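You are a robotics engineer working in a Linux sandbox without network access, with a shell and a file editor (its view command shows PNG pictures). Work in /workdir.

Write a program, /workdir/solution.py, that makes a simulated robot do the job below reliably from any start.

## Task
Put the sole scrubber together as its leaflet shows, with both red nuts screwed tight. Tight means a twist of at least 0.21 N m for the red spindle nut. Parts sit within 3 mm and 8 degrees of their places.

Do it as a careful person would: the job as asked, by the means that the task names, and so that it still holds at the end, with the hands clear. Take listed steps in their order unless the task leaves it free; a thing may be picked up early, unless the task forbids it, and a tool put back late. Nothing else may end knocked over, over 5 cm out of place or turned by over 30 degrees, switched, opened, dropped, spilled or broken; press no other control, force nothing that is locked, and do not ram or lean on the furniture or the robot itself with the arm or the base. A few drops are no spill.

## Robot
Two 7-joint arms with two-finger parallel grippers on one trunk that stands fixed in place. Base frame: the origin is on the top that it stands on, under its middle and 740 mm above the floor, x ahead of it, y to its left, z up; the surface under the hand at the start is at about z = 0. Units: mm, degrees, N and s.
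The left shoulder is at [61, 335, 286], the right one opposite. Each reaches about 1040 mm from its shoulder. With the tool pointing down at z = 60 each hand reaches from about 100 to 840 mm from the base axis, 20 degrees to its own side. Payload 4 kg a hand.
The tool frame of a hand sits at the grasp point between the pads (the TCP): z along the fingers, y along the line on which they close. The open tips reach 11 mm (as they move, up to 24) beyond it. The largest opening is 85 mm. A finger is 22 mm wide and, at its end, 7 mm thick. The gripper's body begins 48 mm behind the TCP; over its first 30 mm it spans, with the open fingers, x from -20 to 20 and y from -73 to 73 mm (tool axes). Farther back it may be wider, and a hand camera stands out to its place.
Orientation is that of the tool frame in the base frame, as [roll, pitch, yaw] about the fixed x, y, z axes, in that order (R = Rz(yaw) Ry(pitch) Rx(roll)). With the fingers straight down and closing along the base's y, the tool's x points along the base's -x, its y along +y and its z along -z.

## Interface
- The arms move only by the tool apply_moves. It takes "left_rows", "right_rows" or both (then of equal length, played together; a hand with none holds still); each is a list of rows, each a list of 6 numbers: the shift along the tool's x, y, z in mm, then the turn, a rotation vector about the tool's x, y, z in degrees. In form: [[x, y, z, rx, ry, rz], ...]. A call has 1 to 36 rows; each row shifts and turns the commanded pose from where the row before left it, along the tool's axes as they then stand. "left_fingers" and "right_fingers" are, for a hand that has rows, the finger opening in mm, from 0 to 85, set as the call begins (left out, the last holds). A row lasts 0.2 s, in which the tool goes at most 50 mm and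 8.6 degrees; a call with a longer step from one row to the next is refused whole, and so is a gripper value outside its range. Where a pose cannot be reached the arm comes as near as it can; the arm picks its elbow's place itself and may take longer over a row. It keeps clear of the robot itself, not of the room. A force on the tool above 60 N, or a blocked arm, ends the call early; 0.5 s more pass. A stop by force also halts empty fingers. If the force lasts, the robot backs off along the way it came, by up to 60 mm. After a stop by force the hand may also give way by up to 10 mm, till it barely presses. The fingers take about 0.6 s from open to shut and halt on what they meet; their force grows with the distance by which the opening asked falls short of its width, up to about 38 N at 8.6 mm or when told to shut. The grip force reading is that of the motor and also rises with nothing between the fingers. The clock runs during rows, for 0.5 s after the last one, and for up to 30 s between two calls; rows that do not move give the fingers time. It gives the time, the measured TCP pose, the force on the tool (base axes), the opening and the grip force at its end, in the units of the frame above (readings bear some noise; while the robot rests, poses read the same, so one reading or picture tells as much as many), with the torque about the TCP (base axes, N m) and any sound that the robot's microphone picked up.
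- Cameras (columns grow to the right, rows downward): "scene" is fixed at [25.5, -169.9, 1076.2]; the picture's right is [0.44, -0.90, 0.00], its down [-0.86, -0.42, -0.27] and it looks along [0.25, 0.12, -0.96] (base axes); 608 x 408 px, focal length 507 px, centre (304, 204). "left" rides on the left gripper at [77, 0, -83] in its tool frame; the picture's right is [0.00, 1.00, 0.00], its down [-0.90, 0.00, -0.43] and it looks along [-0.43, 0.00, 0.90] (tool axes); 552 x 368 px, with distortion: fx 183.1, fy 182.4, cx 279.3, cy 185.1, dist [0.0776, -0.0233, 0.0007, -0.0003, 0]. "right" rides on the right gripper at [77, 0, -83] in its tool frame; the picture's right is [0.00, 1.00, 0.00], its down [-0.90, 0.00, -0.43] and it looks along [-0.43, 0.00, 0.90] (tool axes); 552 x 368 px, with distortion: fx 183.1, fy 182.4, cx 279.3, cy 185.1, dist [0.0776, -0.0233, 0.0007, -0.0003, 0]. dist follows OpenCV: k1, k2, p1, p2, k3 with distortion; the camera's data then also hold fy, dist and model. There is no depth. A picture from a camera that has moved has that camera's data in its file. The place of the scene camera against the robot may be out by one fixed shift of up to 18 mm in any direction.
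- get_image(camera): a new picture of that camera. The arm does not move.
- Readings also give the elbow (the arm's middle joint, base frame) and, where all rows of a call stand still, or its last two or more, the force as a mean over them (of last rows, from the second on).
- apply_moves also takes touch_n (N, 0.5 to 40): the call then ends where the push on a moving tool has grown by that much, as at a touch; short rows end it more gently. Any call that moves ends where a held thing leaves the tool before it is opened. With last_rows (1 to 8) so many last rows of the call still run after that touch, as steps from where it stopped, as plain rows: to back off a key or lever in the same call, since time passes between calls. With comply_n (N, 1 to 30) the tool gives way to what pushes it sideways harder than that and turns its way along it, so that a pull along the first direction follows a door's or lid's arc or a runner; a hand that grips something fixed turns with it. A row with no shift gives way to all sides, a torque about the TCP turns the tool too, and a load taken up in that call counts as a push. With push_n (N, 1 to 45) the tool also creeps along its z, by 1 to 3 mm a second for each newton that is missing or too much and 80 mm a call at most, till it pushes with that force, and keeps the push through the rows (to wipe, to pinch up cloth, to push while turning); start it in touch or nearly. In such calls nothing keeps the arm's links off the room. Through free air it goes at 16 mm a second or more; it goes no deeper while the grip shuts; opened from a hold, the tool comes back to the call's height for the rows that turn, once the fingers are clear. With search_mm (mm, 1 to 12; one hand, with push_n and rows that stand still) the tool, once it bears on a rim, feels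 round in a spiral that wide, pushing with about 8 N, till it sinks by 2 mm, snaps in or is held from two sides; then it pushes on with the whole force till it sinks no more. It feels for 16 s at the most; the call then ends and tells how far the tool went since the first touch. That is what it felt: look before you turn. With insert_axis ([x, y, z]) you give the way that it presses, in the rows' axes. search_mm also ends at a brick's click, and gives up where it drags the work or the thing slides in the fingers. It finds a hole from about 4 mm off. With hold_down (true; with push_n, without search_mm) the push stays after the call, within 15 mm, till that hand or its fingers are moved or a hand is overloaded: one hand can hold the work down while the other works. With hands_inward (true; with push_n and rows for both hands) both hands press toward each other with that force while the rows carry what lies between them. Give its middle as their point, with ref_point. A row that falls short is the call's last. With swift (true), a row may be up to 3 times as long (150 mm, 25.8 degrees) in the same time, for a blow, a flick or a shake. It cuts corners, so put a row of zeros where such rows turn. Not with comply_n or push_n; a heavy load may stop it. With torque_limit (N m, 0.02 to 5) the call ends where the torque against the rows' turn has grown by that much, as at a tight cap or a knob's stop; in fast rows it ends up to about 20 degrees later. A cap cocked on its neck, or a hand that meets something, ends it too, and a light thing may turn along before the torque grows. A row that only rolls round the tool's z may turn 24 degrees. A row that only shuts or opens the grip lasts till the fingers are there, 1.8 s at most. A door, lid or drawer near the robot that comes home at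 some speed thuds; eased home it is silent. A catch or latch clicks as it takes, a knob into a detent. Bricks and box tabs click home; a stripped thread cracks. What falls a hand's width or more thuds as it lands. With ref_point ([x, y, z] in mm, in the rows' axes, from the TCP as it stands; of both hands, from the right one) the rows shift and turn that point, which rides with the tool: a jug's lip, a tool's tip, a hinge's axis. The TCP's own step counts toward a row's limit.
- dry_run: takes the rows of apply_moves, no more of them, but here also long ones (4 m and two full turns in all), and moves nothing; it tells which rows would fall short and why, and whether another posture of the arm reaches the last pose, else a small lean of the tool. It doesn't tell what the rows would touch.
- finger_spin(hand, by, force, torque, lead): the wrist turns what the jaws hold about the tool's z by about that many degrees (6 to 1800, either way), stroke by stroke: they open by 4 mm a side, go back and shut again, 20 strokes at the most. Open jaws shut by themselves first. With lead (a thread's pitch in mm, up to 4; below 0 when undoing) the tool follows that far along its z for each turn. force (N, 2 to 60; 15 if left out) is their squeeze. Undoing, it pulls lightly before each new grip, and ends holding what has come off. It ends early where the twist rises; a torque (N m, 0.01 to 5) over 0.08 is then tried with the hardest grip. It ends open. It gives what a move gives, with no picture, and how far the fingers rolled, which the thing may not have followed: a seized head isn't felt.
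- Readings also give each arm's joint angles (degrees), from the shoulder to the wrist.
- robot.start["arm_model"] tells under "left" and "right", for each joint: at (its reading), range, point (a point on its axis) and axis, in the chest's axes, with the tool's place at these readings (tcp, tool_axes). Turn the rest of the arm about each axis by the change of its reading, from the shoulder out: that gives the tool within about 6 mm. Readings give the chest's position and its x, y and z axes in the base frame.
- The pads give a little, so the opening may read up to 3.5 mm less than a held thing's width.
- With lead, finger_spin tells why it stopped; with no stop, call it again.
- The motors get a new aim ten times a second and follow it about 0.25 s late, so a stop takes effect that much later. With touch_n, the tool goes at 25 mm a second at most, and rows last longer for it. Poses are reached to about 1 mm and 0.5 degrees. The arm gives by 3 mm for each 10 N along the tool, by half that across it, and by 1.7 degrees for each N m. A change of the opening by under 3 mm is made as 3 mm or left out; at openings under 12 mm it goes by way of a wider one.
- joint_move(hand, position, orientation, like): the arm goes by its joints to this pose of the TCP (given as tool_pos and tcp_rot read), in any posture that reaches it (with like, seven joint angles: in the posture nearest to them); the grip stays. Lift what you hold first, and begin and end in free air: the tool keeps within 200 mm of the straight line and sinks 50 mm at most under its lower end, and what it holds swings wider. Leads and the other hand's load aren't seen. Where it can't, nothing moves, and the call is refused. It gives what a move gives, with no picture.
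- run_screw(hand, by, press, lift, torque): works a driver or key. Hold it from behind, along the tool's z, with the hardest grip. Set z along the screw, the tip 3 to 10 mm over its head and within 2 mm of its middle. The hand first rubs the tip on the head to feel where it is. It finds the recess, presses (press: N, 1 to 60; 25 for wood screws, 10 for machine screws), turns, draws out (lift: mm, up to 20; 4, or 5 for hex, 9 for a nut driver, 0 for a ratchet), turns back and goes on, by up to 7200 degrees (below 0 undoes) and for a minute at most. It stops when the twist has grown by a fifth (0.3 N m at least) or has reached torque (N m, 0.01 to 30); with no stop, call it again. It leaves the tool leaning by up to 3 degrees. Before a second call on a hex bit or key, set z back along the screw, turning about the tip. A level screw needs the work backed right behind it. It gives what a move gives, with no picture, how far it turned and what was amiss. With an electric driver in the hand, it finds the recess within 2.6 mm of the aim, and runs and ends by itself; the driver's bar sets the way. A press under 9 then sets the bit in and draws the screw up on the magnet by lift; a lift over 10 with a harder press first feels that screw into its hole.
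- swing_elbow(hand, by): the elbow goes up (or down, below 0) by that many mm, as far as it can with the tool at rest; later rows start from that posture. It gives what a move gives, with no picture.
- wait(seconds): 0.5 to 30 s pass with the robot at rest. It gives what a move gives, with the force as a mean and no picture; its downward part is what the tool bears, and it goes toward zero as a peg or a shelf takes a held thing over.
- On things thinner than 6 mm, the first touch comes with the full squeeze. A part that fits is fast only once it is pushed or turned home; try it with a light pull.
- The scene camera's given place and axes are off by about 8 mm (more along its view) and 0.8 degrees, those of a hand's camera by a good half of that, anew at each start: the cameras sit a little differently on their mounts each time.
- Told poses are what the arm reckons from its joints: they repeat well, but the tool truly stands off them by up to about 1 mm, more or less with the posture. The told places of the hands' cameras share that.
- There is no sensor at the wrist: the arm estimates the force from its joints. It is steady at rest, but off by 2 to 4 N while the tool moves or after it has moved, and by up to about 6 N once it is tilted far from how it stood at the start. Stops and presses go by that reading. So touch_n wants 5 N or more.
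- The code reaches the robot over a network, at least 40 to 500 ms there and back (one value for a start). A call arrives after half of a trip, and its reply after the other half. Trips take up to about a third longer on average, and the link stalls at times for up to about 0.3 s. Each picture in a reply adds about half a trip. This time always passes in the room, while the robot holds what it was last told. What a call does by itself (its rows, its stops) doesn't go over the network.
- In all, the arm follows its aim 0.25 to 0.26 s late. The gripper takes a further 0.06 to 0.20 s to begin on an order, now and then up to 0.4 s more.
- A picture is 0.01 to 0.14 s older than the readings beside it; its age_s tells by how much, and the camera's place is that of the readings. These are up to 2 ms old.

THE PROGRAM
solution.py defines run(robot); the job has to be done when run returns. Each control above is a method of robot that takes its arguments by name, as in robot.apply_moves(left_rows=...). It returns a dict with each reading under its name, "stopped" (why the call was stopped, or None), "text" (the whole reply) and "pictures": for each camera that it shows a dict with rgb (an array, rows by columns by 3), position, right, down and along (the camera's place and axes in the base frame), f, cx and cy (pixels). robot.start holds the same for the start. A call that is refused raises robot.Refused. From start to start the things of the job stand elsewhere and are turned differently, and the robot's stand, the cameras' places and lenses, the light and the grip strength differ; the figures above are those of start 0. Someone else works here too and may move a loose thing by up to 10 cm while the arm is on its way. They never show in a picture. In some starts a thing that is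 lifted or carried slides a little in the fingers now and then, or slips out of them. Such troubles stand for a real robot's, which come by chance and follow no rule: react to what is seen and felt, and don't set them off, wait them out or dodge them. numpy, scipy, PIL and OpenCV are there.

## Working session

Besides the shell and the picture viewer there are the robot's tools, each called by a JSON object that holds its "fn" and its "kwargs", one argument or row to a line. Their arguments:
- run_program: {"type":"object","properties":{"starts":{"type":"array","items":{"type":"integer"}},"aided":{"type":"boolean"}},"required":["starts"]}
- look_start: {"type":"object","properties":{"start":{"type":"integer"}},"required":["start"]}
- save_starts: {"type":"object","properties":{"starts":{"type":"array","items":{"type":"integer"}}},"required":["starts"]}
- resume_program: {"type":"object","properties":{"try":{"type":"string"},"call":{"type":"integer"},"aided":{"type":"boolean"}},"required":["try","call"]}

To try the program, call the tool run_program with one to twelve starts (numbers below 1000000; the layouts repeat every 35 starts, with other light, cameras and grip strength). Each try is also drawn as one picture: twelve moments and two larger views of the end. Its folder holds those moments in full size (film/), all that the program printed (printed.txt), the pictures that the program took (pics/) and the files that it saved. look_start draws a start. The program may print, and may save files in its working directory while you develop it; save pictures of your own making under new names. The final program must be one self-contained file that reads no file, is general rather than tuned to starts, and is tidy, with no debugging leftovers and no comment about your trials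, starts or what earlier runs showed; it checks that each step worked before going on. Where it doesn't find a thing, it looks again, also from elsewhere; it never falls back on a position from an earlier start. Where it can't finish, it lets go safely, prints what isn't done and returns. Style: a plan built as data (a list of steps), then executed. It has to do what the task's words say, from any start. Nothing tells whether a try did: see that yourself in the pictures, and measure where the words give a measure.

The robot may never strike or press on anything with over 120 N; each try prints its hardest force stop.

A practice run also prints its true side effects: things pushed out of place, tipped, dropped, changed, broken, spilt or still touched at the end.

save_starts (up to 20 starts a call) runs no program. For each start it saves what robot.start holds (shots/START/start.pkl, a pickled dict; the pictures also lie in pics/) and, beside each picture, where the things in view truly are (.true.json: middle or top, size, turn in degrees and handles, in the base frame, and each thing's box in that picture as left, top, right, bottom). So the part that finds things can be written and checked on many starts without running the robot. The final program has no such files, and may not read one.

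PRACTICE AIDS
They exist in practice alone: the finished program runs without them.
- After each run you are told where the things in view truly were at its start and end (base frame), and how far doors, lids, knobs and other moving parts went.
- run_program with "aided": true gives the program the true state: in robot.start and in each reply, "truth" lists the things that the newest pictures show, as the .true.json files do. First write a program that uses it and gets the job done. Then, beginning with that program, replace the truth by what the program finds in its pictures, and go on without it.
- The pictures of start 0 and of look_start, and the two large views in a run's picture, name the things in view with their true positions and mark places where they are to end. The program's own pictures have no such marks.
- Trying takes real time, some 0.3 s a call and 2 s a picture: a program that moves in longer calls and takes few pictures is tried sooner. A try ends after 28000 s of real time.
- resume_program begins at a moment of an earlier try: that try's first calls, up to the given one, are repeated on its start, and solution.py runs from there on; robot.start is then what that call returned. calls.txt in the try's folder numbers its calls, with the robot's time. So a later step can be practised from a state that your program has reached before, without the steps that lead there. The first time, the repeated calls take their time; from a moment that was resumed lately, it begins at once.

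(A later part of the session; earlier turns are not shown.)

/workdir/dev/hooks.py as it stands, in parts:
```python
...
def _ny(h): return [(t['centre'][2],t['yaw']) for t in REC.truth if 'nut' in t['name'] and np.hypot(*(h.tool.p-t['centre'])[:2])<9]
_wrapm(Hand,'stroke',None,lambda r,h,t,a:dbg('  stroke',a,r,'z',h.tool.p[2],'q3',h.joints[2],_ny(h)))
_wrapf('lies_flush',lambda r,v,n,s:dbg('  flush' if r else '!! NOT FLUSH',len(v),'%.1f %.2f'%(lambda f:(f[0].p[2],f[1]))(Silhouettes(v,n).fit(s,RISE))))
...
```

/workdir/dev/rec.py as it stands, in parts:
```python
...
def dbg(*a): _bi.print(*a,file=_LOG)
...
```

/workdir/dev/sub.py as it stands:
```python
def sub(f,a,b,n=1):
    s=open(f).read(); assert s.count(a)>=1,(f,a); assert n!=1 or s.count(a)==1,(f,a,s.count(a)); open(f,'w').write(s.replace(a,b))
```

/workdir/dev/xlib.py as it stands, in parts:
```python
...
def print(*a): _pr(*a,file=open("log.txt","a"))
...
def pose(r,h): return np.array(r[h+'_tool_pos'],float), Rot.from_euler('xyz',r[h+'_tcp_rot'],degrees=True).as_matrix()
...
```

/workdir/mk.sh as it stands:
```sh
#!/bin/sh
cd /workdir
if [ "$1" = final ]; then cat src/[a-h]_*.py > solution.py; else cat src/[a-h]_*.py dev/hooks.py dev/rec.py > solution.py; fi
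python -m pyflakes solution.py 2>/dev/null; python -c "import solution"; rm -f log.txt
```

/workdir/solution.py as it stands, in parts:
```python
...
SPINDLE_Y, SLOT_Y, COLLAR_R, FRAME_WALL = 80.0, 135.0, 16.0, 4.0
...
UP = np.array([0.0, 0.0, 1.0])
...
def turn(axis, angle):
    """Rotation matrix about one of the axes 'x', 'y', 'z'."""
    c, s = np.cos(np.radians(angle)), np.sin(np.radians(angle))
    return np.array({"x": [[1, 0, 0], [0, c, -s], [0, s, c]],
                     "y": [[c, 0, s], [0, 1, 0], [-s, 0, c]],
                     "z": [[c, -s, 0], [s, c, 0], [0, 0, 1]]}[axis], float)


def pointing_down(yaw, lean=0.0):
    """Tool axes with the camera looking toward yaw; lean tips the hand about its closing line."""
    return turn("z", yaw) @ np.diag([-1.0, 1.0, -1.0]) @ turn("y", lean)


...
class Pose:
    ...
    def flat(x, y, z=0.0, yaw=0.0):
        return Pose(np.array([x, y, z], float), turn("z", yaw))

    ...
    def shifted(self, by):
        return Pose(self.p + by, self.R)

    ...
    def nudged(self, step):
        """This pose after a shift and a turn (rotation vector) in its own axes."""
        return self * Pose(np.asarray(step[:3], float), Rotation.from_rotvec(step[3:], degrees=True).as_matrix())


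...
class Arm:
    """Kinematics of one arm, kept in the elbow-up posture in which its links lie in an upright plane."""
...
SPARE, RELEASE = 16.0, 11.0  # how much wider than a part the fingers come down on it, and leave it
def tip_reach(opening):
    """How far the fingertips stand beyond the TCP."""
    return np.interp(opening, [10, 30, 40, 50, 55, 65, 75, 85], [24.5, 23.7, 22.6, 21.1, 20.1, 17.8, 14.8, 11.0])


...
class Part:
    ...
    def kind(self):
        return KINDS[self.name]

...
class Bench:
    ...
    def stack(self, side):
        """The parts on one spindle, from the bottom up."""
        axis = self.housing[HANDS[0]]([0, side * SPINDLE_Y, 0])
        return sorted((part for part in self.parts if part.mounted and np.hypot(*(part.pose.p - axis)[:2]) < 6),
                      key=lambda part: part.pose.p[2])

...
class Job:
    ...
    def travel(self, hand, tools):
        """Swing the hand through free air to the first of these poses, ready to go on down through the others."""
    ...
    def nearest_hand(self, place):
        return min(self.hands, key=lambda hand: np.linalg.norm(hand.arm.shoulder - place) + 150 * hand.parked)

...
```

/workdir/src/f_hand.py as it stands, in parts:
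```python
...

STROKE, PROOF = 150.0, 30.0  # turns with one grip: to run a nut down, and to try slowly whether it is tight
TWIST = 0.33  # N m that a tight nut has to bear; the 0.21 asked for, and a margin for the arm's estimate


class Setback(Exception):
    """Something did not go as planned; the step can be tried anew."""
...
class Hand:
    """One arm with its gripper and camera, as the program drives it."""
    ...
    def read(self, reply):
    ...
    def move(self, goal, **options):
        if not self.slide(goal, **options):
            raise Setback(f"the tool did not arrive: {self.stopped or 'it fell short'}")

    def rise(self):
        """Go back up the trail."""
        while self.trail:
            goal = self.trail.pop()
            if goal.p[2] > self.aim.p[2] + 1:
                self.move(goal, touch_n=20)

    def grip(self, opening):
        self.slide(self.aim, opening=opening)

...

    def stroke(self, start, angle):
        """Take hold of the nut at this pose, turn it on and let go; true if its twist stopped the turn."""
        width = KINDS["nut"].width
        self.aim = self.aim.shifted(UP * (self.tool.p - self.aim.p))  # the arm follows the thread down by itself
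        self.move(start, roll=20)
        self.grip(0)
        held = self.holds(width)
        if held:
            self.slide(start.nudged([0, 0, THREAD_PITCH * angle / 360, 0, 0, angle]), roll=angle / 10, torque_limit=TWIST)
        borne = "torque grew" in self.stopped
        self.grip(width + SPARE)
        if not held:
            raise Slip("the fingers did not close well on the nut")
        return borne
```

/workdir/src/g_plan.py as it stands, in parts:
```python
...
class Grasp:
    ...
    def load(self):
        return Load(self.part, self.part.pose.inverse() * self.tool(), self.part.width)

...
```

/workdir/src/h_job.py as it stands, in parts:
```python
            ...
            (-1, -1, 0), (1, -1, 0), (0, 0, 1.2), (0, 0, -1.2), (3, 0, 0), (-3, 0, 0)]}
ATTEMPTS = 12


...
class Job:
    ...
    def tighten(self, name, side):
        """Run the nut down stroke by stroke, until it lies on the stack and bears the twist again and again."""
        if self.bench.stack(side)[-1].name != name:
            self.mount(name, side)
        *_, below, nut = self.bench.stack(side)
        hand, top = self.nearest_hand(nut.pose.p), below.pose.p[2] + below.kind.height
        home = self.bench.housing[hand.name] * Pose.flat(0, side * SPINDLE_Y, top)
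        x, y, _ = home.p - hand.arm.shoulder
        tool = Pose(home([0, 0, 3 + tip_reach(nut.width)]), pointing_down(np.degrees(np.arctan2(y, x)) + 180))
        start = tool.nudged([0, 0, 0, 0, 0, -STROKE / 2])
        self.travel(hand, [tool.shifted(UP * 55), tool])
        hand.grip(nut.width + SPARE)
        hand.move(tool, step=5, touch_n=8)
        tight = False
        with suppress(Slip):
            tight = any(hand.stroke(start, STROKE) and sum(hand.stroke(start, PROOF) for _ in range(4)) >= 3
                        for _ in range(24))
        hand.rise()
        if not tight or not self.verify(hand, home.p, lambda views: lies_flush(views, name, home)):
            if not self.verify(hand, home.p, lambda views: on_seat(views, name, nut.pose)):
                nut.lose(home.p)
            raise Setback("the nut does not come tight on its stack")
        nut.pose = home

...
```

```bash
cd /workdir; cat > dev/qs.py <<'E'
import sys,pickle,numpy as np
np.set_printoptions(precision=0,suppress=True,linewidth=220)
d=sys.argv[1]; a=int(sys.argv[2]); b=int(sys.argv[3])
f=open(f'/workdir/runs/{d}/rec.pkl','rb'); n=0; t0=0
while True:
    try: name,kw,r=pickle.load(f)
    except EOFError: break
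    if a<=n<=b and isinstance(r,dict) and name in('apply_moves','joint_move'):
        h=kw.get('hand') or ('left' if 'left_rows' in kw else 'right')
        print(n,name[:5],h,'dt %.1f'%(r['clock']-t0),len(kw.get(h+'_rows',[])),np.array(r[h+'_joint angles']),np.array(r[h+'_elbow']),r[h+'_tool_pos'],r[h+'_tcp_rot'][2],r[h+'_width'])
    if isinstance(r,dict): t0=r.get('clock',t0)
    n+=1
E
python dev/qs.py 027_start2 408 424; python dev/qs.py 027_start2 478 503;  python dev/qs.py 028_start48 215 228
```

```text
408 apply right dt 2.6 2 [ 42.  21.   1. 100.  -1.  59.  -1.] [ 176. -232.  678.] [377.7, -50.4, 208.3] 39.9 40.7
410 joint right dt 1.6 0 [42. 21.  1. 99. -0. 60.  0.] [ 176. -233.  678.] [377.3, -50.5, 209.8] 41.3 40.7
412 apply right dt 1.6 1 [42. 21.  1. 99. -0. 60.  0.] [ 176. -233.  678.] [377.3, -50.5, 209.7] 41.2 44.7
413 apply right dt 3.2 12 [ 42.  26.   1. 104.  -0.  50.   0.] [ 199. -213.  665.] [377.6, -50.5, 154.0] 41.2 44.7
414 apply right dt 2.0 4 [  4.  38. -58. 103.  38.  60.  40.] [ 317. -318.  619.] [378.3, -50.5, 155.4] 116.2 44.7
415 apply right dt 1.4 1 [  4.  38. -58. 103.  37.  60.  40.] [ 318. -319.  619.] [378.1, -50.3, 155.5] 116.5 28.8
416 apply right dt 4.1 10 [ 74.  31.  49. 106. -29.  56. -47.] [ 128. -117.  643.] [377.5, -50.1, 154.8] -33.7 28.8
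417 apply right dt 1.4 1 [ 74.  32.  49. 106. -29.  56. -47.] [ 129. -117.  642.] [378.6, -50.6, 153.7] -33.8 44.7
418 apply right dt 2.8 8 [  1.  43. -66. 103.  44.  64.  34.] [ 343. -333.  598.] [378.5, -50.0, 154.8] 116.4 44.7
419 apply right dt 2.0 1 [  1.  43. -66. 103.  44.  64.  34.] [ 343. -332.  598.] [378.1, -49.9, 154.8] 116.3 28.8
420 apply right dt 4.4 10 [ 74.  32.  49. 105. -28.  56. -47.] [ 127. -116.  642.] [377.7, -50.1, 154.5] -33.7 28.8
421 apply right dt 1.2 1 [ 74.  32.  49. 106. -28.  56. -47.] [ 127. -116.  642.] [377.3, -50.5, 154.0] -33.6 44.7
422 apply right dt 2.6 8 [  1.  43. -66. 103.  44.  64.  34.] [ 343. -333.  598.] [379.0, -50.2, 155.7] 116.5 44.7
423 apply right dt 1.5 1 [  1.  43. -66. 103.  44.  64.  34.] [ 342. -333.  598.] [378.0, -50.4, 155.1] 116.2 28.8
424 apply right dt 2.9 10 [ 75.  32.  49. 106. -28.  56. -47.] [ 127. -116.  642.] [377.8, -49.9, 154.4] -33.8 28.8
478 apply right dt 2.6 8 [ -2.  50. -75. 103.  52.  70.  28.] [ 376. -349.  564.] [378.3, -50.1, 154.8] 116.6 44.7
479 apply right dt 1.4 1 [ -1.  49. -75. 103.  52.  71.  27.] [ 375. -347.  564.] [377.8, -50.0, 154.7] 116.5 29.2
480 apply right dt 3.0 10 [ 68.  29.  38. 105. -21.  53. -54.] [ 143. -141.  653.] [377.7, -50.2, 153.6] -33.8 28.8
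481 apply right dt 1.2 1 [ 68.  29.  38. 106. -21.  53. -54.] [ 142. -141.  653.] [376.8, -49.5, 153.3] -33.8 45.1
482 apply right dt 2.8 8 [ -2.  50. -76. 102.  51.  71.  28.] [ 377. -350.  562.] [378.9, -50.6, 155.1] 116.7 44.7
483 apply right dt 1.9 1 [ -2.  50. -75. 102.  51.  71.  28.] [ 376. -350.  563.] [378.4, -51.1, 155.0] 116.6 29.2
484 apply right dt 4.1 10 [ 67.  29.  38. 105. -22.  53. -53.] [ 145. -144.  654.] [376.8, -49.7, 154.4] -33.3 29.2
485 apply right dt 1.8 1 [ 67.  29.  38. 105. -22.  53. -53.] [ 145. -144.  654.] [376.9, -49.7, 154.3] -33.5 45.1
486 apply right dt 2.8 8 [ -2.  50. -75. 102.  52.  71.  28.] [ 376. -348.  563.] [379.8, -52.1, 154.0] 116.4 45.1
487 apply right dt 1.2 1 [ -1.  50. -75. 102.  51.  71.  28.] [ 376. -348.  563.] [379.0, -52.2, 154.4] 116.3 28.8
488 apply right dt 1.7 10 [ 10.  34. -46. 103.  29.  57.   6.] [ 289. -296.  637.] [377.4, -52.5, 154.0] 74.6 28.8
489 apply right dt 1.2 1 [ 10.  34. -46. 103.  29.  57.   7.] [ 290. -296.  637.] [377.4, -52.5, 153.9] 75.3 45.1
490 apply right dt 1.5 3 [  5.  38. -56. 103.  36.  60.  40.] [ 314. -315.  621.] [377.9, -51.0, 154.9] 116.0 45.1
491 apply right dt 1.8 1 [  5.  38. -56. 103.  36.  59.  41.] [ 315. -317.  621.] [378.2, -50.8, 154.8] 116.1 30.0
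492 apply right dt 3.5 10 [  8.  36. -51. 103.  32.  57.  21.] [ 299. -305.  631.] [377.9, -50.2, 154.9] 91.9 29.2
493 apply right dt 1.2 1 [  8.  36. -51. 103.  32.  58.  21.] [ 300. -305.  631.] [377.9, -50.1, 154.9] 92.4 45.1
494 apply right dt 1.3 2 [  5.  38. -57. 103.  37.  60.  41.] [ 315. -317.  620.] [377.9, -51.0, 155.2] 116.5 45.1
495 apply right dt 1.4 1 [  5.  38. -57. 103.  37.  60.  41.] [ 315. -317.  620.] [378.3, -50.8, 155.1] 116.3 29.6
496 apply right dt 1.1 10 [  5.  38. -56. 103.  36.  59.  41.] [ 314. -316.  621.] [378.2, -50.7, 155.1] 115.9 29.6
497 apply right dt 1.2 1 [  5.  38. -56. 103.  36.  59.  41.] [ 315. -317.  621.] [378.3, -50.8, 155.0] 116.1 45.1
498 apply right dt 1.1 1 [  5.  38. -56. 103.  37.  59.  41.] [ 315. -317.  621.] [378.3, -50.8, 155.1] 116.1 45.1
499 apply right dt 1.4 1 [  5.  38. -56. 103.  37.  59.  41.] [ 314. -317.  621.] [378.2, -50.8, 155.1] 116.2 29.2
500 apply right dt 1.2 10 [  5.  38. -56. 103.  36.  59.  40.] [ 314. -316.  621.] [378.2, -50.7, 155.1] 115.7 29.2
501 apply right dt 1.2 1 [  5.  38. -56. 103.  36.  59.  41.] [ 314. -316.  621.] [378.3, -50.8, 155.1] 115.9 45.1
502 apply right dt 1.0 1 [  5.  38. -56. 103.  36.  59.  41.] [ 314. -316.  621.] [378.2, -50.6, 155.2] 116.3 45.1
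503 apply right dt 1.5 1 [  5.  38. -56. 103.  37.  59.  41.] [ 314. -316.  621.] [378.1, -50.4, 154.6] 116.4 29.2
215 apply right dt 3.0 10 [ -1.  50. -70.  95.  50.  72.   3.] [ 381. -347.  558.] [427.9, -50.3, 154.6] 82.9 30.0
216 apply right dt 1.2 1 [ -1.  50. -70.  95.  50.  72.   3.] [ 380. -347.  558.] [427.9, -50.3, 154.5] 82.4 45.2
217 apply right dt 1.1 2 [ -3.  57. -80.  95.  57.  79.  27.] [ 408. -360.  520.] [427.8, -50.3, 155.1] 112.8 45.2
218 apply right dt 1.7 1 [ -3.  57. -80.  95.  57.  78.  27.] [ 408. -360.  521.] [428.0, -49.8, 155.1] 112.6 30.0
219 apply right dt 3.8 10 [ -2.  53. -74.  95.  53.  74.   1.] [ 391. -352.  545.] [427.9, -50.4, 155.0] 83.0 30.0
220 apply right dt 1.1 1 [ -2.  53. -74.  95.  53.  74.   0.] [ 390. -352.  546.] [427.8, -50.4, 155.0] 82.5 45.2
221 apply right dt 1.0 2 [ -4.  60. -83.  95.  60.  81.  25.] [ 418. -363.  505.] [427.4, -50.7, 154.4] 112.9 45.2
222 apply right dt 1.7 1 [ -4.  59. -83.  95.  60.  81.  25.] [ 417. -363.  506.] [428.3, -50.3, 154.5] 112.5 30.0
223 apply right dt 3.1 10 [ -3.  55. -77.  95.  55.  77.  -1.] [ 401. -356.  532.] [428.0, -50.4, 154.2] 82.7 30.0
224 apply right dt 1.2 1 [ -3.  55. -77.  95.  55.  77.  -2.] [ 401. -356.  532.] [428.0, -50.4, 154.2] 82.6 45.2
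225 apply right dt 1.1 2 [ -4.  62. -86.  95.  62.  84.  24.] [ 426. -365.  491.] [427.4, -50.4, 154.9] 112.8 45.2
226 apply right dt 1.2 1 [ -4.  62. -86.  95.  62.  84.  24.] [ 426. -364.  491.] [428.0, -50.0, 155.2] 112.7 30.0
227 apply right dt 2.6 10 [ -3.  58. -80.  95.  58.  79.  -3.] [ 410. -360.  517.] [427.9, -50.4, 154.9] 83.1 30.0
228 apply right dt 1.2 1 [ -3.  57. -80.  95.  58.  79.  -4.] [ 410. -360.  518.] [427.7, -50.2, 155.8] 82.4 45.2
```

```bash
cd /workdir; cat > /tmp/e.py <<'E'
exec(open('dev/sub.py').read())
sub('src/f_hand.py','''    def stroke(self, start, angle):
        """Take hold of the nut at this pose, turn it on and let go; true if its twist stopped the turn."""''','''    def stroke(self, start, angle, roll, twist):
        """Take hold of the nut at this pose, turn it on and let go; true if this twist stopped the turn."""''')
sub('src/f_hand.py','self.move(start, roll=20)','self.move(start, roll=15)')
sub('src/f_hand.py','roll=angle / 10, torque_limit=TWIST)','roll=roll, torque_limit=twist)')
E
python /tmp/e.py; cat > dev/x_nut2.py <<'E'
def _tighten(self,name,side):
    *_, below, nut = self.bench.stack(side)
    hand, top = self.nearest_hand(nut.pose.p), below.pose.p[2] + below.kind.height
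    home = self.bench.housing[hand.name] * Pose.flat(0, side * SPINDLE_Y, top)
    x, y, _ = home.p - hand.arm.shoulder
    tool = Pose(home([0, 0, 3 + tip_reach(nut.width)]), pointing_down(np.degrees(np.arctan2(y, x)) + 180))
    start = tool.nudged([0, 0, 0, 0, 0, -75])
    self.travel(hand, [tool.shifted(UP * 55), tool])
    hand.grip(nut.width + SPARE)
    hand.move(tool, step=5, touch_n=8)
    for k in range(15): hand.stroke(start,150,15,0.4)
    for k in range(2): hand.stroke(start,30,3,0.3)
    for a,r in [(150,15)]*3+[(150,4.2)]*3+[(30,1)]*3+[(150,15)]*3+[(150,24)]*3+[(60,2)]*3:
        dbg('roll',r); hand.stroke(start,a,r,1.0)
    hand.rise()
Job.tighten=_tighten
Arm.shunned=[]
Hand.bound_for=None
E
sed -i "s/lambda r,h,t,a:dbg('  stroke',a,r,/lambda r,h,t,a,*x:dbg('  stroke',a,r,/" dev/hooks.py
cat src/[a-h]_*.py dev/hooks.py dev/rec.py dev/x_nut2.py > solution.py; echo '["027_start48/jobs/454.pkl"]' > dev/resume.json
```

```text
(no output)
```

{"fn": "resume_program", "kwargs": {
  "try": "027_start48",
  "call": 454,
  "aided": true
}}

```text
start 48: the program ran to its end; ended at 1380 s after 145 calls; force stops 0; side effects: none; picture: runs/030_start48/film.png
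truly, at the start (base frame, mm): black brush ring middle [350.0, 289.0, 9.0], turned 81.0 degrees; blue brush ring middle [565.0, 309.0, 9.0], turned 158.0 degrees; white brush ring middle [400.0, 395.0, 9.0], turned 102.0 degrees; flange middle [293.0, 363.0, 5.0], turned -27.0 degrees; flange middle [273.0, 266.0, 5.0], turned 90.0 degrees; splash guard middle [449.0, 259.0, 31.0], turned 6.0 degrees; black brush ring middle [452.0, -183.0, 9.0], turned -108.0 degrees; blue brush ring middle [461.0, -336.0, 9.0], turned 68.0 degrees; white brush ring middle [278.0, -236.0, 9.0], turned -40.0 degrees; flange middle [372.0, -205.0, 5.0], turned -166.0 degrees; flange middle [218.0, -123.0, 5.0], turned 168.0 degrees; splash guard middle [235.0, -6.0, 31.0], turned 116.0 degrees; flat sole brush middle [258.0, 145.0, 16.0], turned 68.0 degrees; red spindle nut middle [159.0, 331.0, 7.0], turned 143.0 degrees; red spindle nut middle [195.0, -217.0, 7.0], turned -123.0 degrees; scrubber leaflet middle [626.0, -15.0, 133.0], turned -90.0 degrees
truly, at the end (base frame, mm): black brush ring middle [428.0, 110.0, 74.0], turned 90.0 degrees; blue brush ring middle [428.0, 110.0, 92.0], turned -180.0 degrees; white brush ring middle [428.0, 110.0, 110.0], turned 178.0 degrees; flange middle [428.0, -50.0, 123.0], turned -91.0 degrees; splash guard middle [428.0, 165.0, 81.0], turned -90.0 degrees; black brush ring middle [428.0, -50.0, 74.0], turned -89.0 degrees; blue brush ring middle [428.0, -50.0, 92.0], turned 91.0 degrees; white brush ring middle [428.0, -50.0, 110.0], turned 0.0 degrees; flange middle [428.0, 110.0, 124.0], turned -90.0 degrees; splash guard middle [428.0, -105.0, 81.0], turned 90.0 degrees; flat sole brush middle [428.0, 29.0, 66.0], turned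 -90.0 degrees; red spindle nut middle [428.0, -50.0, 135.0], turned 138.0 degrees; red spindle nut middle [194.0, -180.0, 7.0], turned -11.0 degrees; scrubber leaflet middle [626.0, -15.0, 133.0], turned -90.0 degrees
```

```bash
cd /workdir; cat runs/030_start48/log.txt | cut -c1-100 | paste -s | sed 's/\troll/\nroll/g; s/)\]\t  stroke/)]\n  stroke/g'
```

```text
resumed at step 15	  stroke 150 False z 153.9 q3 45.7 [(142.0, 22.0)]
  stroke 150 False z 153.7 q3 45.0 [(141.0, -127.0)]
  stroke 150 False z 153.8 q3 44.7 [(141.0, 83.0)]
  stroke 150 False z 153.2 q3 45.5 [(140.0, -67.0)]
  stroke 150 False z 155.0 q3 45.3 [(140.0, 144.0)]
  stroke 150 False z 153.8 q3 44.5 [(139.0, -6.0)]
  stroke 150 False z 154.1 q3 43.9 [(139.0, -156.0)]
  stroke 150 False z 154.1 q3 44.3 [(138.0, 54.0)]
  stroke 150 False z 154.0 q3 43.7 [(138.0, -95.0)]
  stroke 150 False z 153.8 q3 43.6 [(137.0, 115.0)]
  stroke 150 False z 153.6 q3 43.5 [(137.0, -34.0)]
  stroke 150 False z 153.6 q3 43.4 [(136.0, 176.0)]
  stroke 150 False z 153.6 q3 43.2 [(136.0, 27.0)]
  stroke 150 False z 153.7 q3 46.1 [(135.0, -122.0)]
  stroke 150 False z 153.7 q3 46.1 [(135.0, 151.0)]
  stroke 30 True z 154.3 q3 -38.1 [(135.0, 151.0)]
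  stroke 30 True z 154.7 q3 -38.0 [(135.0, 151.0)]
roll 15	  stroke 150 False z 154.0 q3 42.6 [(135.0, 150.0)]
roll 15	  stroke 150 False z 153.6 q3 42.3 [(135.0, 148.0)]
roll 15	  stroke 150 False z 154.2 q3 42.0 [(135.0, 147.0)]
roll 4.2	  stroke 150 False z 154.7 q3 0.1 [(135.0, 146.0)]
roll 4.2	  stroke 150 False z 150.7 q3 -2.2 [(135.0, 145.0)]
roll 4.2	  stroke 150 False z 158.3 q3 -3.1 [(135.0, 144.0)]
roll 1	  stroke 30 False z 154.7 q3 -37.0 [(135.0, 143.0)]
roll 1	  stroke 30 False z 154.6 q3 -38.8 [(135.0, 142.0)]
roll 1	  stroke 30 False z 155.1 q3 -40.8 [(135.0, 142.0)]
roll 15	  stroke 150 False z 153.0 q3 43.4 [(135.0, 141.0)]
roll 15	  stroke 150 False z 154.8 q3 42.7 [(135.0, 141.0)]
roll 15	  stroke 150 False z 153.6 q3 43.6 [(135.0, 141.0)]
roll 24	  stroke 150 False z 153.5 q3 77.1 [(135.0, 141.0)]
roll 24	  stroke 150 False z 154.0 q3 80.3 [(135.0, 140.0)]
roll 24	  stroke 150 False z 154.4 q3 83.4 [(135.0, 140.0)]
roll 2	  stroke 60 False z 154.1 q3 -13.0 [(135.0, 139.0)]
roll 2	  stroke 60 False z 155.3 q3 -26.1 [(135.0, 139.0)]
roll 2	  stroke 60 False z 154.7 q3 -27.6 [(135.0, 138.0)]
```

```bash
cd /workdir; cat > /tmp/e.py <<'E'
exec(open('dev/sub.py').read())
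sub('src/f_hand.py','''STROKE, PROOF = 150.0, 30.0  # turns with one grip: to run a nut down, and to try slowly whether it is tight
TWIST = 0.33  # N m that a tight nut has to bear; the 0.21 asked for, and a margin for the arm's estimate


''','')
sub('src/h_job.py','''ATTEMPTS = 12
''','''# Strokes on a nut: the angle, the angle per row, and the twist (N m) at which the stroke ends.
RUN = (150.0, 15.0, 0.3)  # runs it down; the twist is the 0.21 asked for and a margin for the arm's estimate
PROOF = (30.0, 3.0, 0.3)  # tries whether it is tight; the estimate is steadier in a slow turn
PULL_UP = (150.0, 15.0, 0.7)  # takes it on as far as even a weak grip can
ATTEMPTS = 12
''')
sub('src/h_job.py','-STROKE / 2]','-RUN[0] / 2]')
sub('src/h_job.py','''            tight = any(hand.stroke(start, STROKE) and sum(hand.stroke(start, PROOF) for _ in range(4)) >= 3
                        for _ in range(24))
''','''            tight = any(hand.stroke(start, *RUN) and sum(hand.stroke(start, *PROOF) for _ in range(4)) >= 3
                        for _ in range(24))
            for _ in range(6 * tight):
                hand.stroke(start, *PULL_UP)
''')
E
python /tmp/e.py; ./mk.sh
```

```text
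(no output)
```

{"fn": "run_program", "kwargs": {
  "starts": [48,0,6,8,9,12,13,15,16,19,38,46],
  "aided": true
}}

```text
start 48: the program ran to its end; ended at 1580 s after 730 calls; force stops 0; side effects: none; picture: runs/031_start48/film.png
truly, at the start (base frame, mm): black brush ring middle [350.0, 289.0, 9.0], turned 81.0 degrees; blue brush ring middle [565.0, 309.0, 9.0], turned 158.0 degrees; white brush ring middle [400.0, 395.0, 9.0], turned 102.0 degrees; flange middle [293.0, 363.0, 5.0], turned -27.0 degrees; flange middle [273.0, 266.0, 5.0], turned 90.0 degrees; splash guard middle [449.0, 259.0, 31.0], turned 6.0 degrees; black brush ring middle [452.0, -183.0, 9.0], turned -108.0 degrees; blue brush ring middle [461.0, -336.0, 9.0], turned 68.0 degrees; white brush ring middle [278.0, -236.0, 9.0], turned -40.0 degrees; flange middle [372.0, -205.0, 5.0], turned -166.0 degrees; flange middle [218.0, -123.0, 5.0], turned 168.0 degrees; splash guard middle [235.0, -6.0, 31.0], turned 116.0 degrees; flat sole brush middle [258.0, 145.0, 16.0], turned 68.0 degrees; red spindle nut middle [159.0, 331.0, 7.0], turned 143.0 degrees; red spindle nut middle [195.0, -217.0, 7.0], turned -123.0 degrees; scrubber leaflet middle [626.0, -15.0, 133.0], turned -90.0 degrees
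truly, at the end (base frame, mm): black brush ring middle [428.0, -50.0, 74.0], turned 88.0 degrees; blue brush ring middle [428.0, 109.0, 92.0], turned 89.0 degrees; white brush ring middle [428.0, 110.0, 110.0], turned -180.0 degrees; splash guard middle [428.0, 165.0, 81.0], turned 90.0 degrees; black brush ring middle [428.0, 110.0, 74.0], turned 0.0 degrees; blue brush ring middle [428.0, -50.0, 92.0], turned 90.0 degrees; white brush ring middle [428.0, -50.0, 110.0], turned 0.0 degrees; flange middle [428.0, -50.0, 123.0], turned -180.0 degrees; flange middle [429.0, 110.0, 123.0], turned -90.0 degrees; splash guard middle [427.0, -105.0, 81.0], turned 90.0 degrees; flat sole brush middle [427.0, 30.0, 66.0], turned 89.0 degrees; red spindle nut middle [428.0, 110.0, 135.0], turned 173.0 degrees; red spindle nut middle [428.0, -50.0, 135.0], turned -122.0 degrees
The sole scrubber is put together and both nuts are tight.

start 0: the program ran to its end; ended at 1296 s after 613 calls; force stops 0; side effects: none; picture: runs/031_start0/film.png
truly, at the start (base frame, mm): black brush ring middle [160.0, -18.0, 9.0], turned 155.0 degrees; blue brush ring middle [486.0, 230.0, 9.0], turned -63.0 degrees; white brush ring middle [392.0, 217.0, 9.0], turned -172.0 degrees; flange middle [310.0, 187.0, 5.0], turned 133.0 degrees; flange middle [213.0, 321.0, 5.0], turned 146.0 degrees; splash guard middle [421.0, 327.0, 31.0], turned 48.0 degrees; black brush ring middle [375.0, -239.0, 9.0], turned 120.0 degrees; blue brush ring middle [399.0, -371.0, 9.0], turned -150.0 degrees; white brush ring middle [293.0, -33.0, 9.0], turned 20.0 degrees; flange middle [265.0, -346.0, 5.0], turned 140.0 degrees; flange middle [277.0, -210.0, 5.0], turned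 -52.0 degrees; splash guard middle [525.0, -307.0, 31.0], turned 119.0 degrees; flat sole brush middle [175.0, 174.0, 16.0], turned 141.0 degrees; red spindle nut middle [292.0, 264.0, 7.0], turned 159.0 degrees; red spindle nut middle [263.0, -132.0, 7.0], turned 14.0 degrees; scrubber leaflet middle [630.0, -35.0, 133.0], turned -90.0 degrees
truly, at the end (base frame, mm): black brush ring middle [428.0, 60.0, 74.0], turned -1.0 degrees; blue brush ring middle [428.0, -100.0, 92.0], turned -90.0 degrees; white brush ring middle [428.0, 59.0, 110.0], turned -180.0 degrees; flange middle [428.0, -100.0, 123.0], turned 89.0 degrees; splash guard middle [428.0, -155.0, 81.0], turned -90.0 degrees; black brush ring middle [428.0, -100.0, 74.0], turned -2.0 degrees; blue brush ring middle [428.0, 60.0, 92.0], turned -90.0 degrees; white brush ring middle [428.0, -100.0, 110.0], turned -1.0 degrees; flange middle [428.0, 59.0, 123.0], turned -180.0 degrees; splash guard middle [428.0, 115.0, 81.0], turned -90.0 degrees; flat sole brush middle [427.0, -20.0, 66.0], turned 90.0 degrees; red spindle nut middle [428.0, -100.0, 135.0], turned 83.0 degrees; red spindle nut middle [428.0, 60.0, 135.0], turned -5.0 degrees
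The sole scrubber is put together and both nuts are tight.

start 6: the program ran to its end; ended at 2225 s after 988 calls; force stops 0; side effects: none; picture: runs/031_start6/film.png
truly, at the start (base frame, mm): black brush ring middle [142.0, 200.0, 9.0], turned 9.0 degrees; blue brush ring middle [451.0, 253.0, 9.0], turned 77.0 degrees; white brush ring middle [551.0, 278.0, 9.0], turned 104.0 degrees; flange middle [194.0, 89.0, 5.0], turned -67.0 degrees; flange middle [245.0, 160.0, 5.0], turned -104.0 degrees; splash guard middle [334.0, 235.0, 31.0], turned 149.0 degrees; black brush ring middle [257.0, -247.0, 9.0], turned -36.0 degrees; blue brush ring middle [383.0, -416.0, 9.0], turned -48.0 degrees; white brush ring middle [537.0, -329.0, 9.0], turned -17.0 degrees; flange middle [287.0, -44.0, 5.0], turned 81.0 degrees; flange middle [357.0, -309.0, 5.0], turned 57.0 degrees; splash guard middle [158.0, -187.0, 31.0], turned -136.0 degrees; flat sole brush middle [189.0, -12.0, 16.0], turned -19.0 degrees; red spindle nut middle [280.0, 45.0, 7.0], turned 165.0 degrees; red spindle nut middle [449.0, -220.0, 7.0], turned 104.0 degrees; worn stud middle [360.0, 420.0, 133.0], turned -90.0 degrees
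truly, at the end (base frame, mm): black brush ring middle [428.0, 60.0, 74.0], turned -1.0 degrees; blue brush ring middle [428.0, -100.0, 92.0], turned -1.0 degrees; white brush ring middle [428.0, 60.0, 110.0], turned 180.0 degrees; flange middle [428.0, -100.0, 123.0], turned -180.0 degrees; splash guard middle [429.0, -155.0, 81.0], turned 90.0 degrees; black brush ring middle [428.0, -100.0, 74.0], turned 0.0 degrees; blue brush ring middle [428.0, 60.0, 92.0], turned 179.0 degrees; white brush ring middle [428.0, -100.0, 110.0], turned 1.0 degrees; flange middle [428.0, 60.0, 123.0], turned 90.0 degrees; splash guard middle [429.0, 115.0, 81.0], turned -90.0 degrees; flat sole brush middle [428.0, -20.0, 66.0], turned -90.0 degrees; red spindle nut middle [428.0, -100.0, 135.0], turned 97.0 degrees; red spindle nut middle [428.0, 60.0, 135.0], turned 142.0 degrees
The sole scrubber is put together and both nuts are tight.

start 8: the program ran to its end; ended at 1703 s after 736 calls; force stops 0; side effects: none; picture: runs/031_start8/film.png
truly, at the start (base frame, mm): black brush ring middle [281.0, 151.0, 9.0], turned -160.0 degrees; blue brush ring middle [417.0, 260.0, 9.0], turned -51.0 degrees; white brush ring middle [142.0, 73.0, 9.0], turned -106.0 degrees; flange middle [194.0, -247.0, 5.0], turned 165.0 degrees; flange middle [205.0, -173.0, 5.0], turned 116.0 degrees; splash guard middle [424.0, 76.0, 31.0], turned 61.0 degrees; black brush ring middle [423.0, -408.0, 9.0], turned -23.0 degrees; blue brush ring middle [183.0, -350.0, 9.0], turned -55.0 degrees; white brush ring middle [527.0, -447.0, 9.0], turned -40.0 degrees; flange middle [276.0, -324.0, 5.0], turned 137.0 degrees; flange middle [85.0, -484.0, 5.0], turned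 -160.0 degrees; splash guard middle [306.0, -432.0, 31.0], turned -7.0 degrees; flat sole brush middle [199.0, -57.0, 16.0], turned -26.0 degrees; red spindle nut middle [311.0, 53.0, 7.0], turned -170.0 degrees; scrubber leaflet middle [582.0, -170.0, 133.0], turned -90.0 degrees; worn stud middle [362.0, 270.0, 133.0], turned -90.0 degrees
truly, at the end (base frame, mm): black brush ring middle [378.0, -250.0, 74.0], turned 91.0 degrees; blue brush ring middle [378.0, -90.0, 92.0], turned 179.0 degrees; white brush ring middle [378.0, -90.0, 110.0], turned -180.0 degrees; splash guard middle [378.0, -305.0, 81.0], turned 90.0 degrees; black brush ring middle [378.0, -90.0, 74.0], turned 2.0 degrees; blue brush ring middle [378.0, -250.0, 92.0], turned 0.0 degrees; white brush ring middle [378.0, -250.0, 110.0], turned 0.0 degrees; flange middle [378.0, -250.0, 123.0], turned 91.0 degrees; flange middle [378.0, -90.0, 124.0], turned -90.0 degrees; splash guard middle [378.0, -35.0, 81.0], turned 90.0 degrees; flat sole brush middle [379.0, -171.0, 66.0], turned 90.0 degrees; red spindle nut middle [378.0, -250.0, 135.0], turned -55.0 degrees; red spindle nut middle [79.0, -410.0, 7.0], turned 30.0 degrees
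Stopped, as no nut was found within reach. Not done: [('mount', 'nut', 1), ('tighten', 'nut', 1)]

start 9: the program ran to its end; ended at 1400 s after 649 calls; force stops 0; side effects: none; picture: runs/031_start9/film.png
truly, at the start (base frame, mm): black brush ring middle [394.0, 141.0, 9.0], turned 82.0 degrees; blue brush ring middle [484.0, 136.0, 9.0], turned -87.0 degrees; white brush ring middle [562.0, 233.0, 9.0], turned -51.0 degrees; flange middle [421.0, 235.0, 5.0], turned -116.0 degrees; flange middle [186.0, 232.0, 5.0], turned -59.0 degrees; splash guard middle [311.0, 245.0, 31.0], turned -165.0 degrees; black brush ring middle [265.0, -339.0, 9.0], turned 180.0 degrees; blue brush ring middle [583.0, -354.0, 9.0], turned -125.0 degrees; white brush ring middle [252.0, -145.0, 9.0], turned -109.0 degrees; flange middle [166.0, -144.0, 5.0], turned 93.0 degrees; flange middle [315.0, -415.0, 5.0], turned 160.0 degrees; splash guard middle [107.0, -210.0, 31.0], turned -80.0 degrees; flat sole brush middle [261.0, 31.0, 16.0], turned 95.0 degrees; red spindle nut middle [250.0, 160.0, 7.0], turned -98.0 degrees; red spindle nut middle [450.0, -431.0, 7.0], turned -86.0 degrees; worn stud middle [360.0, 370.0, 133.0], turned -90.0 degrees
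truly, at the end (base frame, mm): black brush ring middle [428.0, -150.0, 74.0], turned 90.0 degrees; blue brush ring middle [428.0, 9.0, 92.0], turned 90.0 degrees; white brush ring middle [428.0, 10.0, 110.0], turned 180.0 degrees; flange middle [428.0, 10.0, 123.0], turned -1.0 degrees; splash guard middle [429.0, -205.0, 81.0], turned 90.0 degrees; black brush ring middle [428.0, 10.0, 74.0], turned -180.0 degrees; blue brush ring middle [428.0, -150.0, 92.0], turned -91.0 degrees; white brush ring middle [428.0, -151.0, 110.0], turned -90.0 degrees; flange middle [428.0, -150.0, 123.0], turned 180.0 degrees; splash guard middle [429.0, 65.0, 81.0], turned -90.0 degrees; flat sole brush middle [429.0, -70.0, 66.0], turned 90.0 degrees; red spindle nut middle [428.0, 10.0, 135.0], turned -173.0 degrees; red spindle nut middle [428.0, -150.0, 135.0], turned -100.0 degrees
The sole scrubber is put together and both nuts are tight.

start 12: the program ran to its end; ended at 1409 s after 655 calls; force stops 0; side effects: none; picture: runs/031_start12/film.png
truly, at the start (base frame, mm): black brush ring middle [226.0, 199.0, 9.0], turned -111.0 degrees; blue brush ring middle [440.0, 254.0, 9.0], turned 66.0 degrees; white brush ring middle [550.0, 274.0, 9.0], turned -60.0 degrees; flange middle [198.0, 285.0, 5.0], turned -174.0 degrees; flange middle [296.0, 102.0, 5.0], turned -160.0 degrees; splash guard middle [366.0, 263.0, 31.0], turned -9.0 degrees; black brush ring middle [322.0, -376.0, 9.0], turned 72.0 degrees; blue brush ring middle [512.0, -415.0, 9.0], turned -48.0 degrees; white brush ring middle [156.0, -115.0, 9.0], turned 15.0 degrees; flange middle [285.0, -7.0, 5.0], turned -92.0 degrees; flange middle [155.0, -29.0, 5.0], turned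 119.0 degrees; splash guard middle [274.0, -263.0, 31.0], turned -163.0 degrees; flat sole brush middle [406.0, -261.0, 16.0], turned -120.0 degrees; red spindle nut middle [391.0, 164.0, 7.0], turned 140.0 degrees; red spindle nut middle [546.0, -295.0, 7.0], turned -133.0 degrees; worn stud middle [412.0, 420.0, 133.0], turned -90.0 degrees
truly, at the end (base frame, mm): black brush ring middle [428.0, -100.0, 74.0], turned 180.0 degrees; blue brush ring middle [428.0, -100.0, 92.0], turned 1.0 degrees; white brush ring middle [428.0, 60.0, 110.0], turned 0.0 degrees; flange middle [428.0, -100.0, 123.0], turned 89.0 degrees; splash guard middle [428.0, -155.0, 81.0], turned 90.0 degrees; black brush ring middle [428.0, 60.0, 74.0], turned 92.0 degrees; blue brush ring middle [428.0, 60.0, 92.0], turned -175.0 degrees; white brush ring middle [428.0, -100.0, 110.0], turned 0.0 degrees; flange middle [428.0, 60.0, 123.0], turned 90.0 degrees; splash guard middle [428.0, 115.0, 81.0], turned -90.0 degrees; flat sole brush middle [428.0, -20.0, 66.0], turned -90.0 degrees; red spindle nut middle [428.0, 60.0, 135.0], turned -111.0 degrees; red spindle nut middle [428.0, -100.0, 135.0], turned -57.0 degrees
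The sole scrubber is put together and both nuts are tight.

start 13: the program ran to its end; ended at 1393 s after 671 calls; force stops 0; side effects: none; picture: runs/031_start13/film.png
truly, at the start (base frame, mm): black brush ring middle [350.0, 289.0, 9.0], turned 81.0 degrees; blue brush ring middle [565.0, 309.0, 9.0], turned 158.0 degrees; white brush ring middle [400.0, 395.0, 9.0], turned 102.0 degrees; flange middle [293.0, 363.0, 5.0], turned -27.0 degrees; flange middle [273.0, 266.0, 5.0], turned 90.0 degrees; splash guard middle [449.0, 259.0, 31.0], turned 6.0 degrees; black brush ring middle [452.0, -183.0, 9.0], turned -108.0 degrees; blue brush ring middle [461.0, -336.0, 9.0], turned 68.0 degrees; white brush ring middle [278.0, -236.0, 9.0], turned -40.0 degrees; flange middle [372.0, -205.0, 5.0], turned -166.0 degrees; flange middle [218.0, -123.0, 5.0], turned 168.0 degrees; splash guard middle [235.0, -6.0, 31.0], turned 116.0 degrees; flat sole brush middle [258.0, 145.0, 16.0], turned 68.0 degrees; red spindle nut middle [159.0, 331.0, 7.0], turned 143.0 degrees; red spindle nut middle [195.0, -217.0, 7.0], turned -123.0 degrees; worn stud middle [412.0, 470.0, 133.0], turned -90.0 degrees
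truly, at the end (base frame, mm): black brush ring middle [428.0, 110.0, 74.0], turned 90.0 degrees; blue brush ring middle [428.0, 109.0, 92.0], turned 179.0 degrees; white brush ring middle [428.0, 109.0, 110.0], turned 180.0 degrees; flange middle [428.0, 110.0, 123.0], turned -91.0 degrees; flange middle [428.0, -50.0, 123.0], turned 90.0 degrees; splash guard middle [427.0, 164.0, 81.0], turned 90.0 degrees; black brush ring middle [428.0, -50.0, 74.0], turned -90.0 degrees; blue brush ring middle [428.0, -50.0, 92.0], turned 90.0 degrees; white brush ring middle [428.0, -50.0, 110.0], turned 0.0 degrees; splash guard middle [428.0, -105.0, 81.0], turned 90.0 degrees; flat sole brush middle [429.0, 29.0, 66.0], turned 90.0 degrees; red spindle nut middle [428.0, 110.0, 135.0], turned 170.0 degrees; red spindle nut middle [428.0, -50.0, 135.0], turned -127.0 degrees
The sole scrubber is put together and both nuts are tight.

start 15: the program ran to its end; ended at 1264 s after 616 calls; force stops 0; side effects: none; picture: runs/031_start15/film.png
truly, at the start (base frame, mm): black brush ring middle [207.0, 237.0, 9.0], turned -81.0 degrees; blue brush ring middle [459.0, 210.0, 9.0], turned -150.0 degrees; white brush ring middle [463.0, 371.0, 9.0], turned -141.0 degrees; flange middle [259.0, 13.0, 5.0], turned -16.0 degrees; flange middle [362.0, 177.0, 5.0], turned 26.0 degrees; splash guard middle [190.0, 111.0, 31.0], turned -46.0 degrees; black brush ring middle [478.0, -205.0, 9.0], turned -105.0 degrees; blue brush ring middle [213.0, -336.0, 9.0], turned 40.0 degrees; white brush ring middle [284.0, -217.0, 9.0], turned 39.0 degrees; flange middle [572.0, -325.0, 5.0], turned -27.0 degrees; flange middle [201.0, -236.0, 5.0], turned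 -123.0 degrees; splash guard middle [393.0, -397.0, 31.0], turned 112.0 degrees; flat sole brush middle [216.0, -98.0, 16.0], turned 124.0 degrees; red spindle nut middle [325.0, -1.0, 7.0], turned -67.0 degrees; red spindle nut middle [398.0, -257.0, 7.0], turned 140.0 degrees; scrubber leaflet middle [632.0, -20.0, 133.0], turned -90.0 degrees
truly, at the end (base frame, mm): black brush ring middle [428.0, -100.0, 74.0], turned -91.0 degrees; blue brush ring middle [428.0, -101.0, 92.0], turned -180.0 degrees; white brush ring middle [428.0, 60.0, 110.0], turned -91.0 degrees; flange middle [428.0, 60.0, 123.0], turned -1.0 degrees; splash guard middle [428.0, -155.0, 81.0], turned -90.0 degrees; black brush ring middle [428.0, 60.0, 74.0], turned -179.0 degrees; blue brush ring middle [428.0, 60.0, 92.0], turned 90.0 degrees; white brush ring middle [428.0, -100.0, 110.0], turned 90.0 degrees; flange middle [428.0, -100.0, 123.0], turned 1.0 degrees; splash guard middle [428.0, 114.0, 81.0], turned 90.0 degrees; flat sole brush middle [428.0, -20.0, 66.0], turned 90.0 degrees; red spindle nut middle [428.0, -100.0, 135.0], turned -71.0 degrees; red spindle nut middle [428.0, 60.0, 135.0], turned 135.0 degrees
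The sole scrubber is put together and both nuts are tight.

start 16: the program ran to its end; ended at 1383 s after 657 calls; force stops 0; side effects: none; picture: runs/031_start16/film.png
truly, at the start (base frame, mm): black brush ring middle [455.0, 231.0, 9.0], turned -91.0 degrees; blue brush ring middle [280.0, 115.0, 9.0], turned -70.0 degrees; white brush ring middle [426.0, 318.0, 9.0], turned 163.0 degrees; flange middle [125.0, -88.0, 5.0], turned 167.0 degrees; flange middle [159.0, 121.0, 5.0], turned 11.0 degrees; splash guard middle [276.0, 293.0, 31.0], turned -33.0 degrees; black brush ring middle [530.0, -266.0, 9.0], turned -121.0 degrees; blue brush ring middle [470.0, -362.0, 9.0], turned -59.0 degrees; white brush ring middle [222.0, -90.0, 9.0], turned 100.0 degrees; flange middle [259.0, 17.0, 5.0], turned -166.0 degrees; flange middle [389.0, -328.0, 5.0], turned 49.0 degrees; splash guard middle [119.0, -160.0, 31.0], turned -74.0 degrees; flat sole brush middle [353.0, -230.0, 16.0], turned -132.0 degrees; red spindle nut middle [348.0, 287.0, 7.0], turned 128.0 degrees; red spindle nut middle [203.0, -191.0, 7.0], turned -23.0 degrees; scrubber leaflet middle [623.0, 8.0, 133.0], turned -93.0 degrees
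truly, at the end (base frame, mm): black brush ring middle [428.0, -51.0, 74.0], turned -90.0 degrees; blue brush ring middle [428.0, 110.0, 92.0], turned 179.0 degrees; white brush ring middle [428.0, 110.0, 110.0], turned 89.0 degrees; flange middle [428.0, -50.0, 123.0], turned -1.0 degrees; splash guard middle [429.0, -105.0, 81.0], turned -90.0 degrees; black brush ring middle [428.0, 110.0, 74.0], turned -1.0 degrees; blue brush ring middle [428.0, -50.0, 92.0], turned 90.0 degrees; white brush ring middle [428.0, -51.0, 110.0], turned 90.0 degrees; flange middle [428.0, 110.0, 123.0], turned 90.0 degrees; splash guard middle [429.0, 165.0, 81.0], turned 90.0 degrees; flat sole brush middle [428.0, 30.0, 66.0], turned -90.0 degrees; red spindle nut middle [428.0, 110.0, 135.0], turned 56.0 degrees; red spindle nut middle [428.0, -50.0, 135.0], turned -38.0 degrees
The sole scrubber is put together and both nuts are tight.

start 19: the program ran to its end; ended at 1244 s after 594 calls; force stops 0; side effects: none; picture: runs/031_start19/film.png
truly, at the start (base frame, mm): black brush ring middle [261.0, 130.0, 9.0], turned 8.0 degrees; blue brush ring middle [471.0, 85.0, 9.0], turned 174.0 degrees; white brush ring middle [489.0, 177.0, 9.0], turned 51.0 degrees; flange middle [126.0, -54.0, 5.0], turned -6.0 degrees; flange middle [259.0, 29.0, 5.0], turned -159.0 degrees; splash guard middle [288.0, -169.0, 31.0], turned -23.0 degrees; black brush ring middle [534.0, -475.0, 9.0], turned -26.0 degrees; blue brush ring middle [437.0, -454.0, 9.0], turned -20.0 degrees; white brush ring middle [123.0, -194.0, 9.0], turned -44.0 degrees; flange middle [388.0, -337.0, 5.0], turned -75.0 degrees; flange middle [321.0, -432.0, 5.0], turned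 -88.0 degrees; splash guard middle [132.0, -414.0, 31.0], turned -96.0 degrees; flat sole brush middle [103.0, 131.0, 16.0], turned -13.0 degrees; red spindle nut middle [306.0, -78.0, 7.0], turned 118.0 degrees; red spindle nut middle [474.0, -372.0, 7.0], turned 131.0 degrees; scrubber leaflet middle [619.0, -150.0, 133.0], turned -90.0 degrees
truly, at the end (base frame, mm): black brush ring middle [428.0, -40.0, 74.0], turned 1.0 degrees; blue brush ring middle [428.0, -40.0, 92.0], turned 180.0 degrees; white brush ring middle [428.0, -200.0, 110.0], turned 0.0 degrees; splash guard middle [428.0, -255.0, 81.0], turned -90.0 degrees; black brush ring middle [428.0, -200.0, 74.0], turned 0.0 degrees; blue brush ring middle [428.0, -200.0, 92.0], turned -1.0 degrees; white brush ring middle [428.0, -40.0, 110.0], turned 0.0 degrees; flange middle [428.0, -200.0, 123.0], turned 179.0 degrees; flange middle [428.0, -40.0, 123.0], turned 0.0 degrees; splash guard middle [428.0, 16.0, 81.0], turned 90.0 degrees; flat sole brush middle [428.0, -120.0, 66.0], turned -90.0 degrees; red spindle nut middle [428.0, -40.0, 135.0], turned 45.0 degrees; red spindle nut middle [428.0, -200.0, 135.0], turned 116.0 degrees
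The sole scrubber is put together and both nuts are tight.

start 38: the program ran to its end; ended at 1327 s after 634 calls; force stops 0; side effects: none; picture: runs/031_start38/film.png
truly, at the start (base frame, mm): black brush ring middle [193.0, 122.0, 9.0], turned -175.0 degrees; blue brush ring middle [472.0, 205.0, 9.0], turned -176.0 degrees; white brush ring middle [475.0, 307.0, 9.0], turned 134.0 degrees; flange middle [272.0, -4.0, 5.0], turned -62.0 degrees; flange middle [383.0, 267.0, 5.0], turned -169.0 degrees; splash guard middle [271.0, 289.0, 31.0], turned 160.0 degrees; black brush ring middle [193.0, -370.0, 9.0], turned -159.0 degrees; blue brush ring middle [420.0, -365.0, 9.0], turned 15.0 degrees; white brush ring middle [244.0, -119.0, 9.0], turned 113.0 degrees; flange middle [174.0, -282.0, 5.0], turned 68.0 degrees; flange middle [485.0, -230.0, 5.0], turned 86.0 degrees; splash guard middle [269.0, -224.0, 31.0], turned 80.0 degrees; flat sole brush middle [177.0, 12.0, 16.0], turned 25.0 degrees; red spindle nut middle [310.0, 143.0, 7.0], turned 49.0 degrees; red spindle nut middle [395.0, -291.0, 7.0], turned -98.0 degrees; scrubber leaflet middle [623.0, -36.0, 133.0], turned -90.0 degrees
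truly, at the end (base frame, mm): black brush ring middle [428.0, -100.0, 74.0], turned 180.0 degrees; blue brush ring middle [428.0, -100.0, 92.0], turned 180.0 degrees; white brush ring middle [428.0, 60.0, 110.0], turned -90.0 degrees; splash guard middle [428.0, 115.0, 81.0], turned 90.0 degrees; black brush ring middle [428.0, 60.0, 74.0], turned 1.0 degrees; blue brush ring middle [428.0, 60.0, 92.0], turned 90.0 degrees; white brush ring middle [428.0, -101.0, 110.0], turned 90.0 degrees; flange middle [428.0, 59.0, 123.0], turned 0.0 degrees; flange middle [428.0, -100.0, 123.0], turned 90.0 degrees; splash guard middle [429.0, -155.0, 81.0], turned 90.0 degrees; flat sole brush middle [429.0, -21.0, 66.0], turned 90.0 degrees; red spindle nut middle [428.0, -100.0, 135.0], turned 2.0 degrees; red spindle nut middle [428.0, 60.0, 135.0], turned -110.0 degrees
The sole scrubber is put together and both nuts are tight.

start 46: the program ran to its end; ended at 1630 s after 700 calls; force stops 0; side effects: none; picture: runs/031_start46/film.png
truly, at the start (base frame, mm): black brush ring middle [180.0, 190.0, 9.0], turned -99.0 degrees; blue brush ring middle [572.0, 261.0, 9.0], turned 61.0 degrees; white brush ring middle [300.0, 280.0, 9.0], turned 105.0 degrees; flange middle [219.0, 49.0, 5.0], turned -36.0 degrees; flange middle [291.0, 128.0, 5.0], turned 20.0 degrees; splash guard middle [377.0, 205.0, 31.0], turned 23.0 degrees; black brush ring middle [151.0, -65.0, 9.0], turned -177.0 degrees; blue brush ring middle [439.0, -405.0, 9.0], turned -8.0 degrees; white brush ring middle [217.0, -248.0, 9.0], turned 106.0 degrees; flange middle [476.0, -221.0, 5.0], turned 171.0 degrees; flange middle [410.0, -292.0, 5.0], turned -166.0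 degrees; splash guard middle [315.0, -256.0, 31.0], turned -28.0 degrees; flat sole brush middle [297.0, -31.0, 16.0], turned -92.0 degrees; red spindle nut middle [441.0, 364.0, 7.0], turned -65.0 degrees; red spindle nut middle [291.0, -118.0, 7.0], turned 64.0 degrees; scrubber leaflet middle [622.0, -138.0, 133.0], turned -89.0 degrees
truly, at the end (base frame, mm): black brush ring middle [428.0, -100.0, 74.0], turned -179.0 degrees; blue brush ring middle [428.0, -100.0, 92.0], turned 89.0 degrees; white brush ring middle [428.0, -100.0, 110.0], turned 90.0 degrees; flange middle [428.0, -100.0, 123.0], turned 0.0 degrees; splash guard middle [427.0, -155.0, 81.0], turned -90.0 degrees; black brush ring middle [428.0, 60.0, 74.0], turned -91.0 degrees; blue brush ring middle [428.0, 60.0, 92.0], turned 179.0 degrees; white brush ring middle [428.0, 60.0, 110.0], turned 180.0 degrees; flange middle [428.0, 60.0, 123.0], turned -90.0 degrees; splash guard middle [428.0, 115.0, 81.0], turned -90.0 degrees; flat sole brush middle [427.0, -21.0, 66.0], turned -90.0 degrees; red spindle nut middle [428.0, 60.0, 135.0], turned -172.0 degrees; red spindle nut middle [428.0, -100.0, 135.0], turned 14.0 degrees
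The sole scrubber is put together and both nuts are tight.
```

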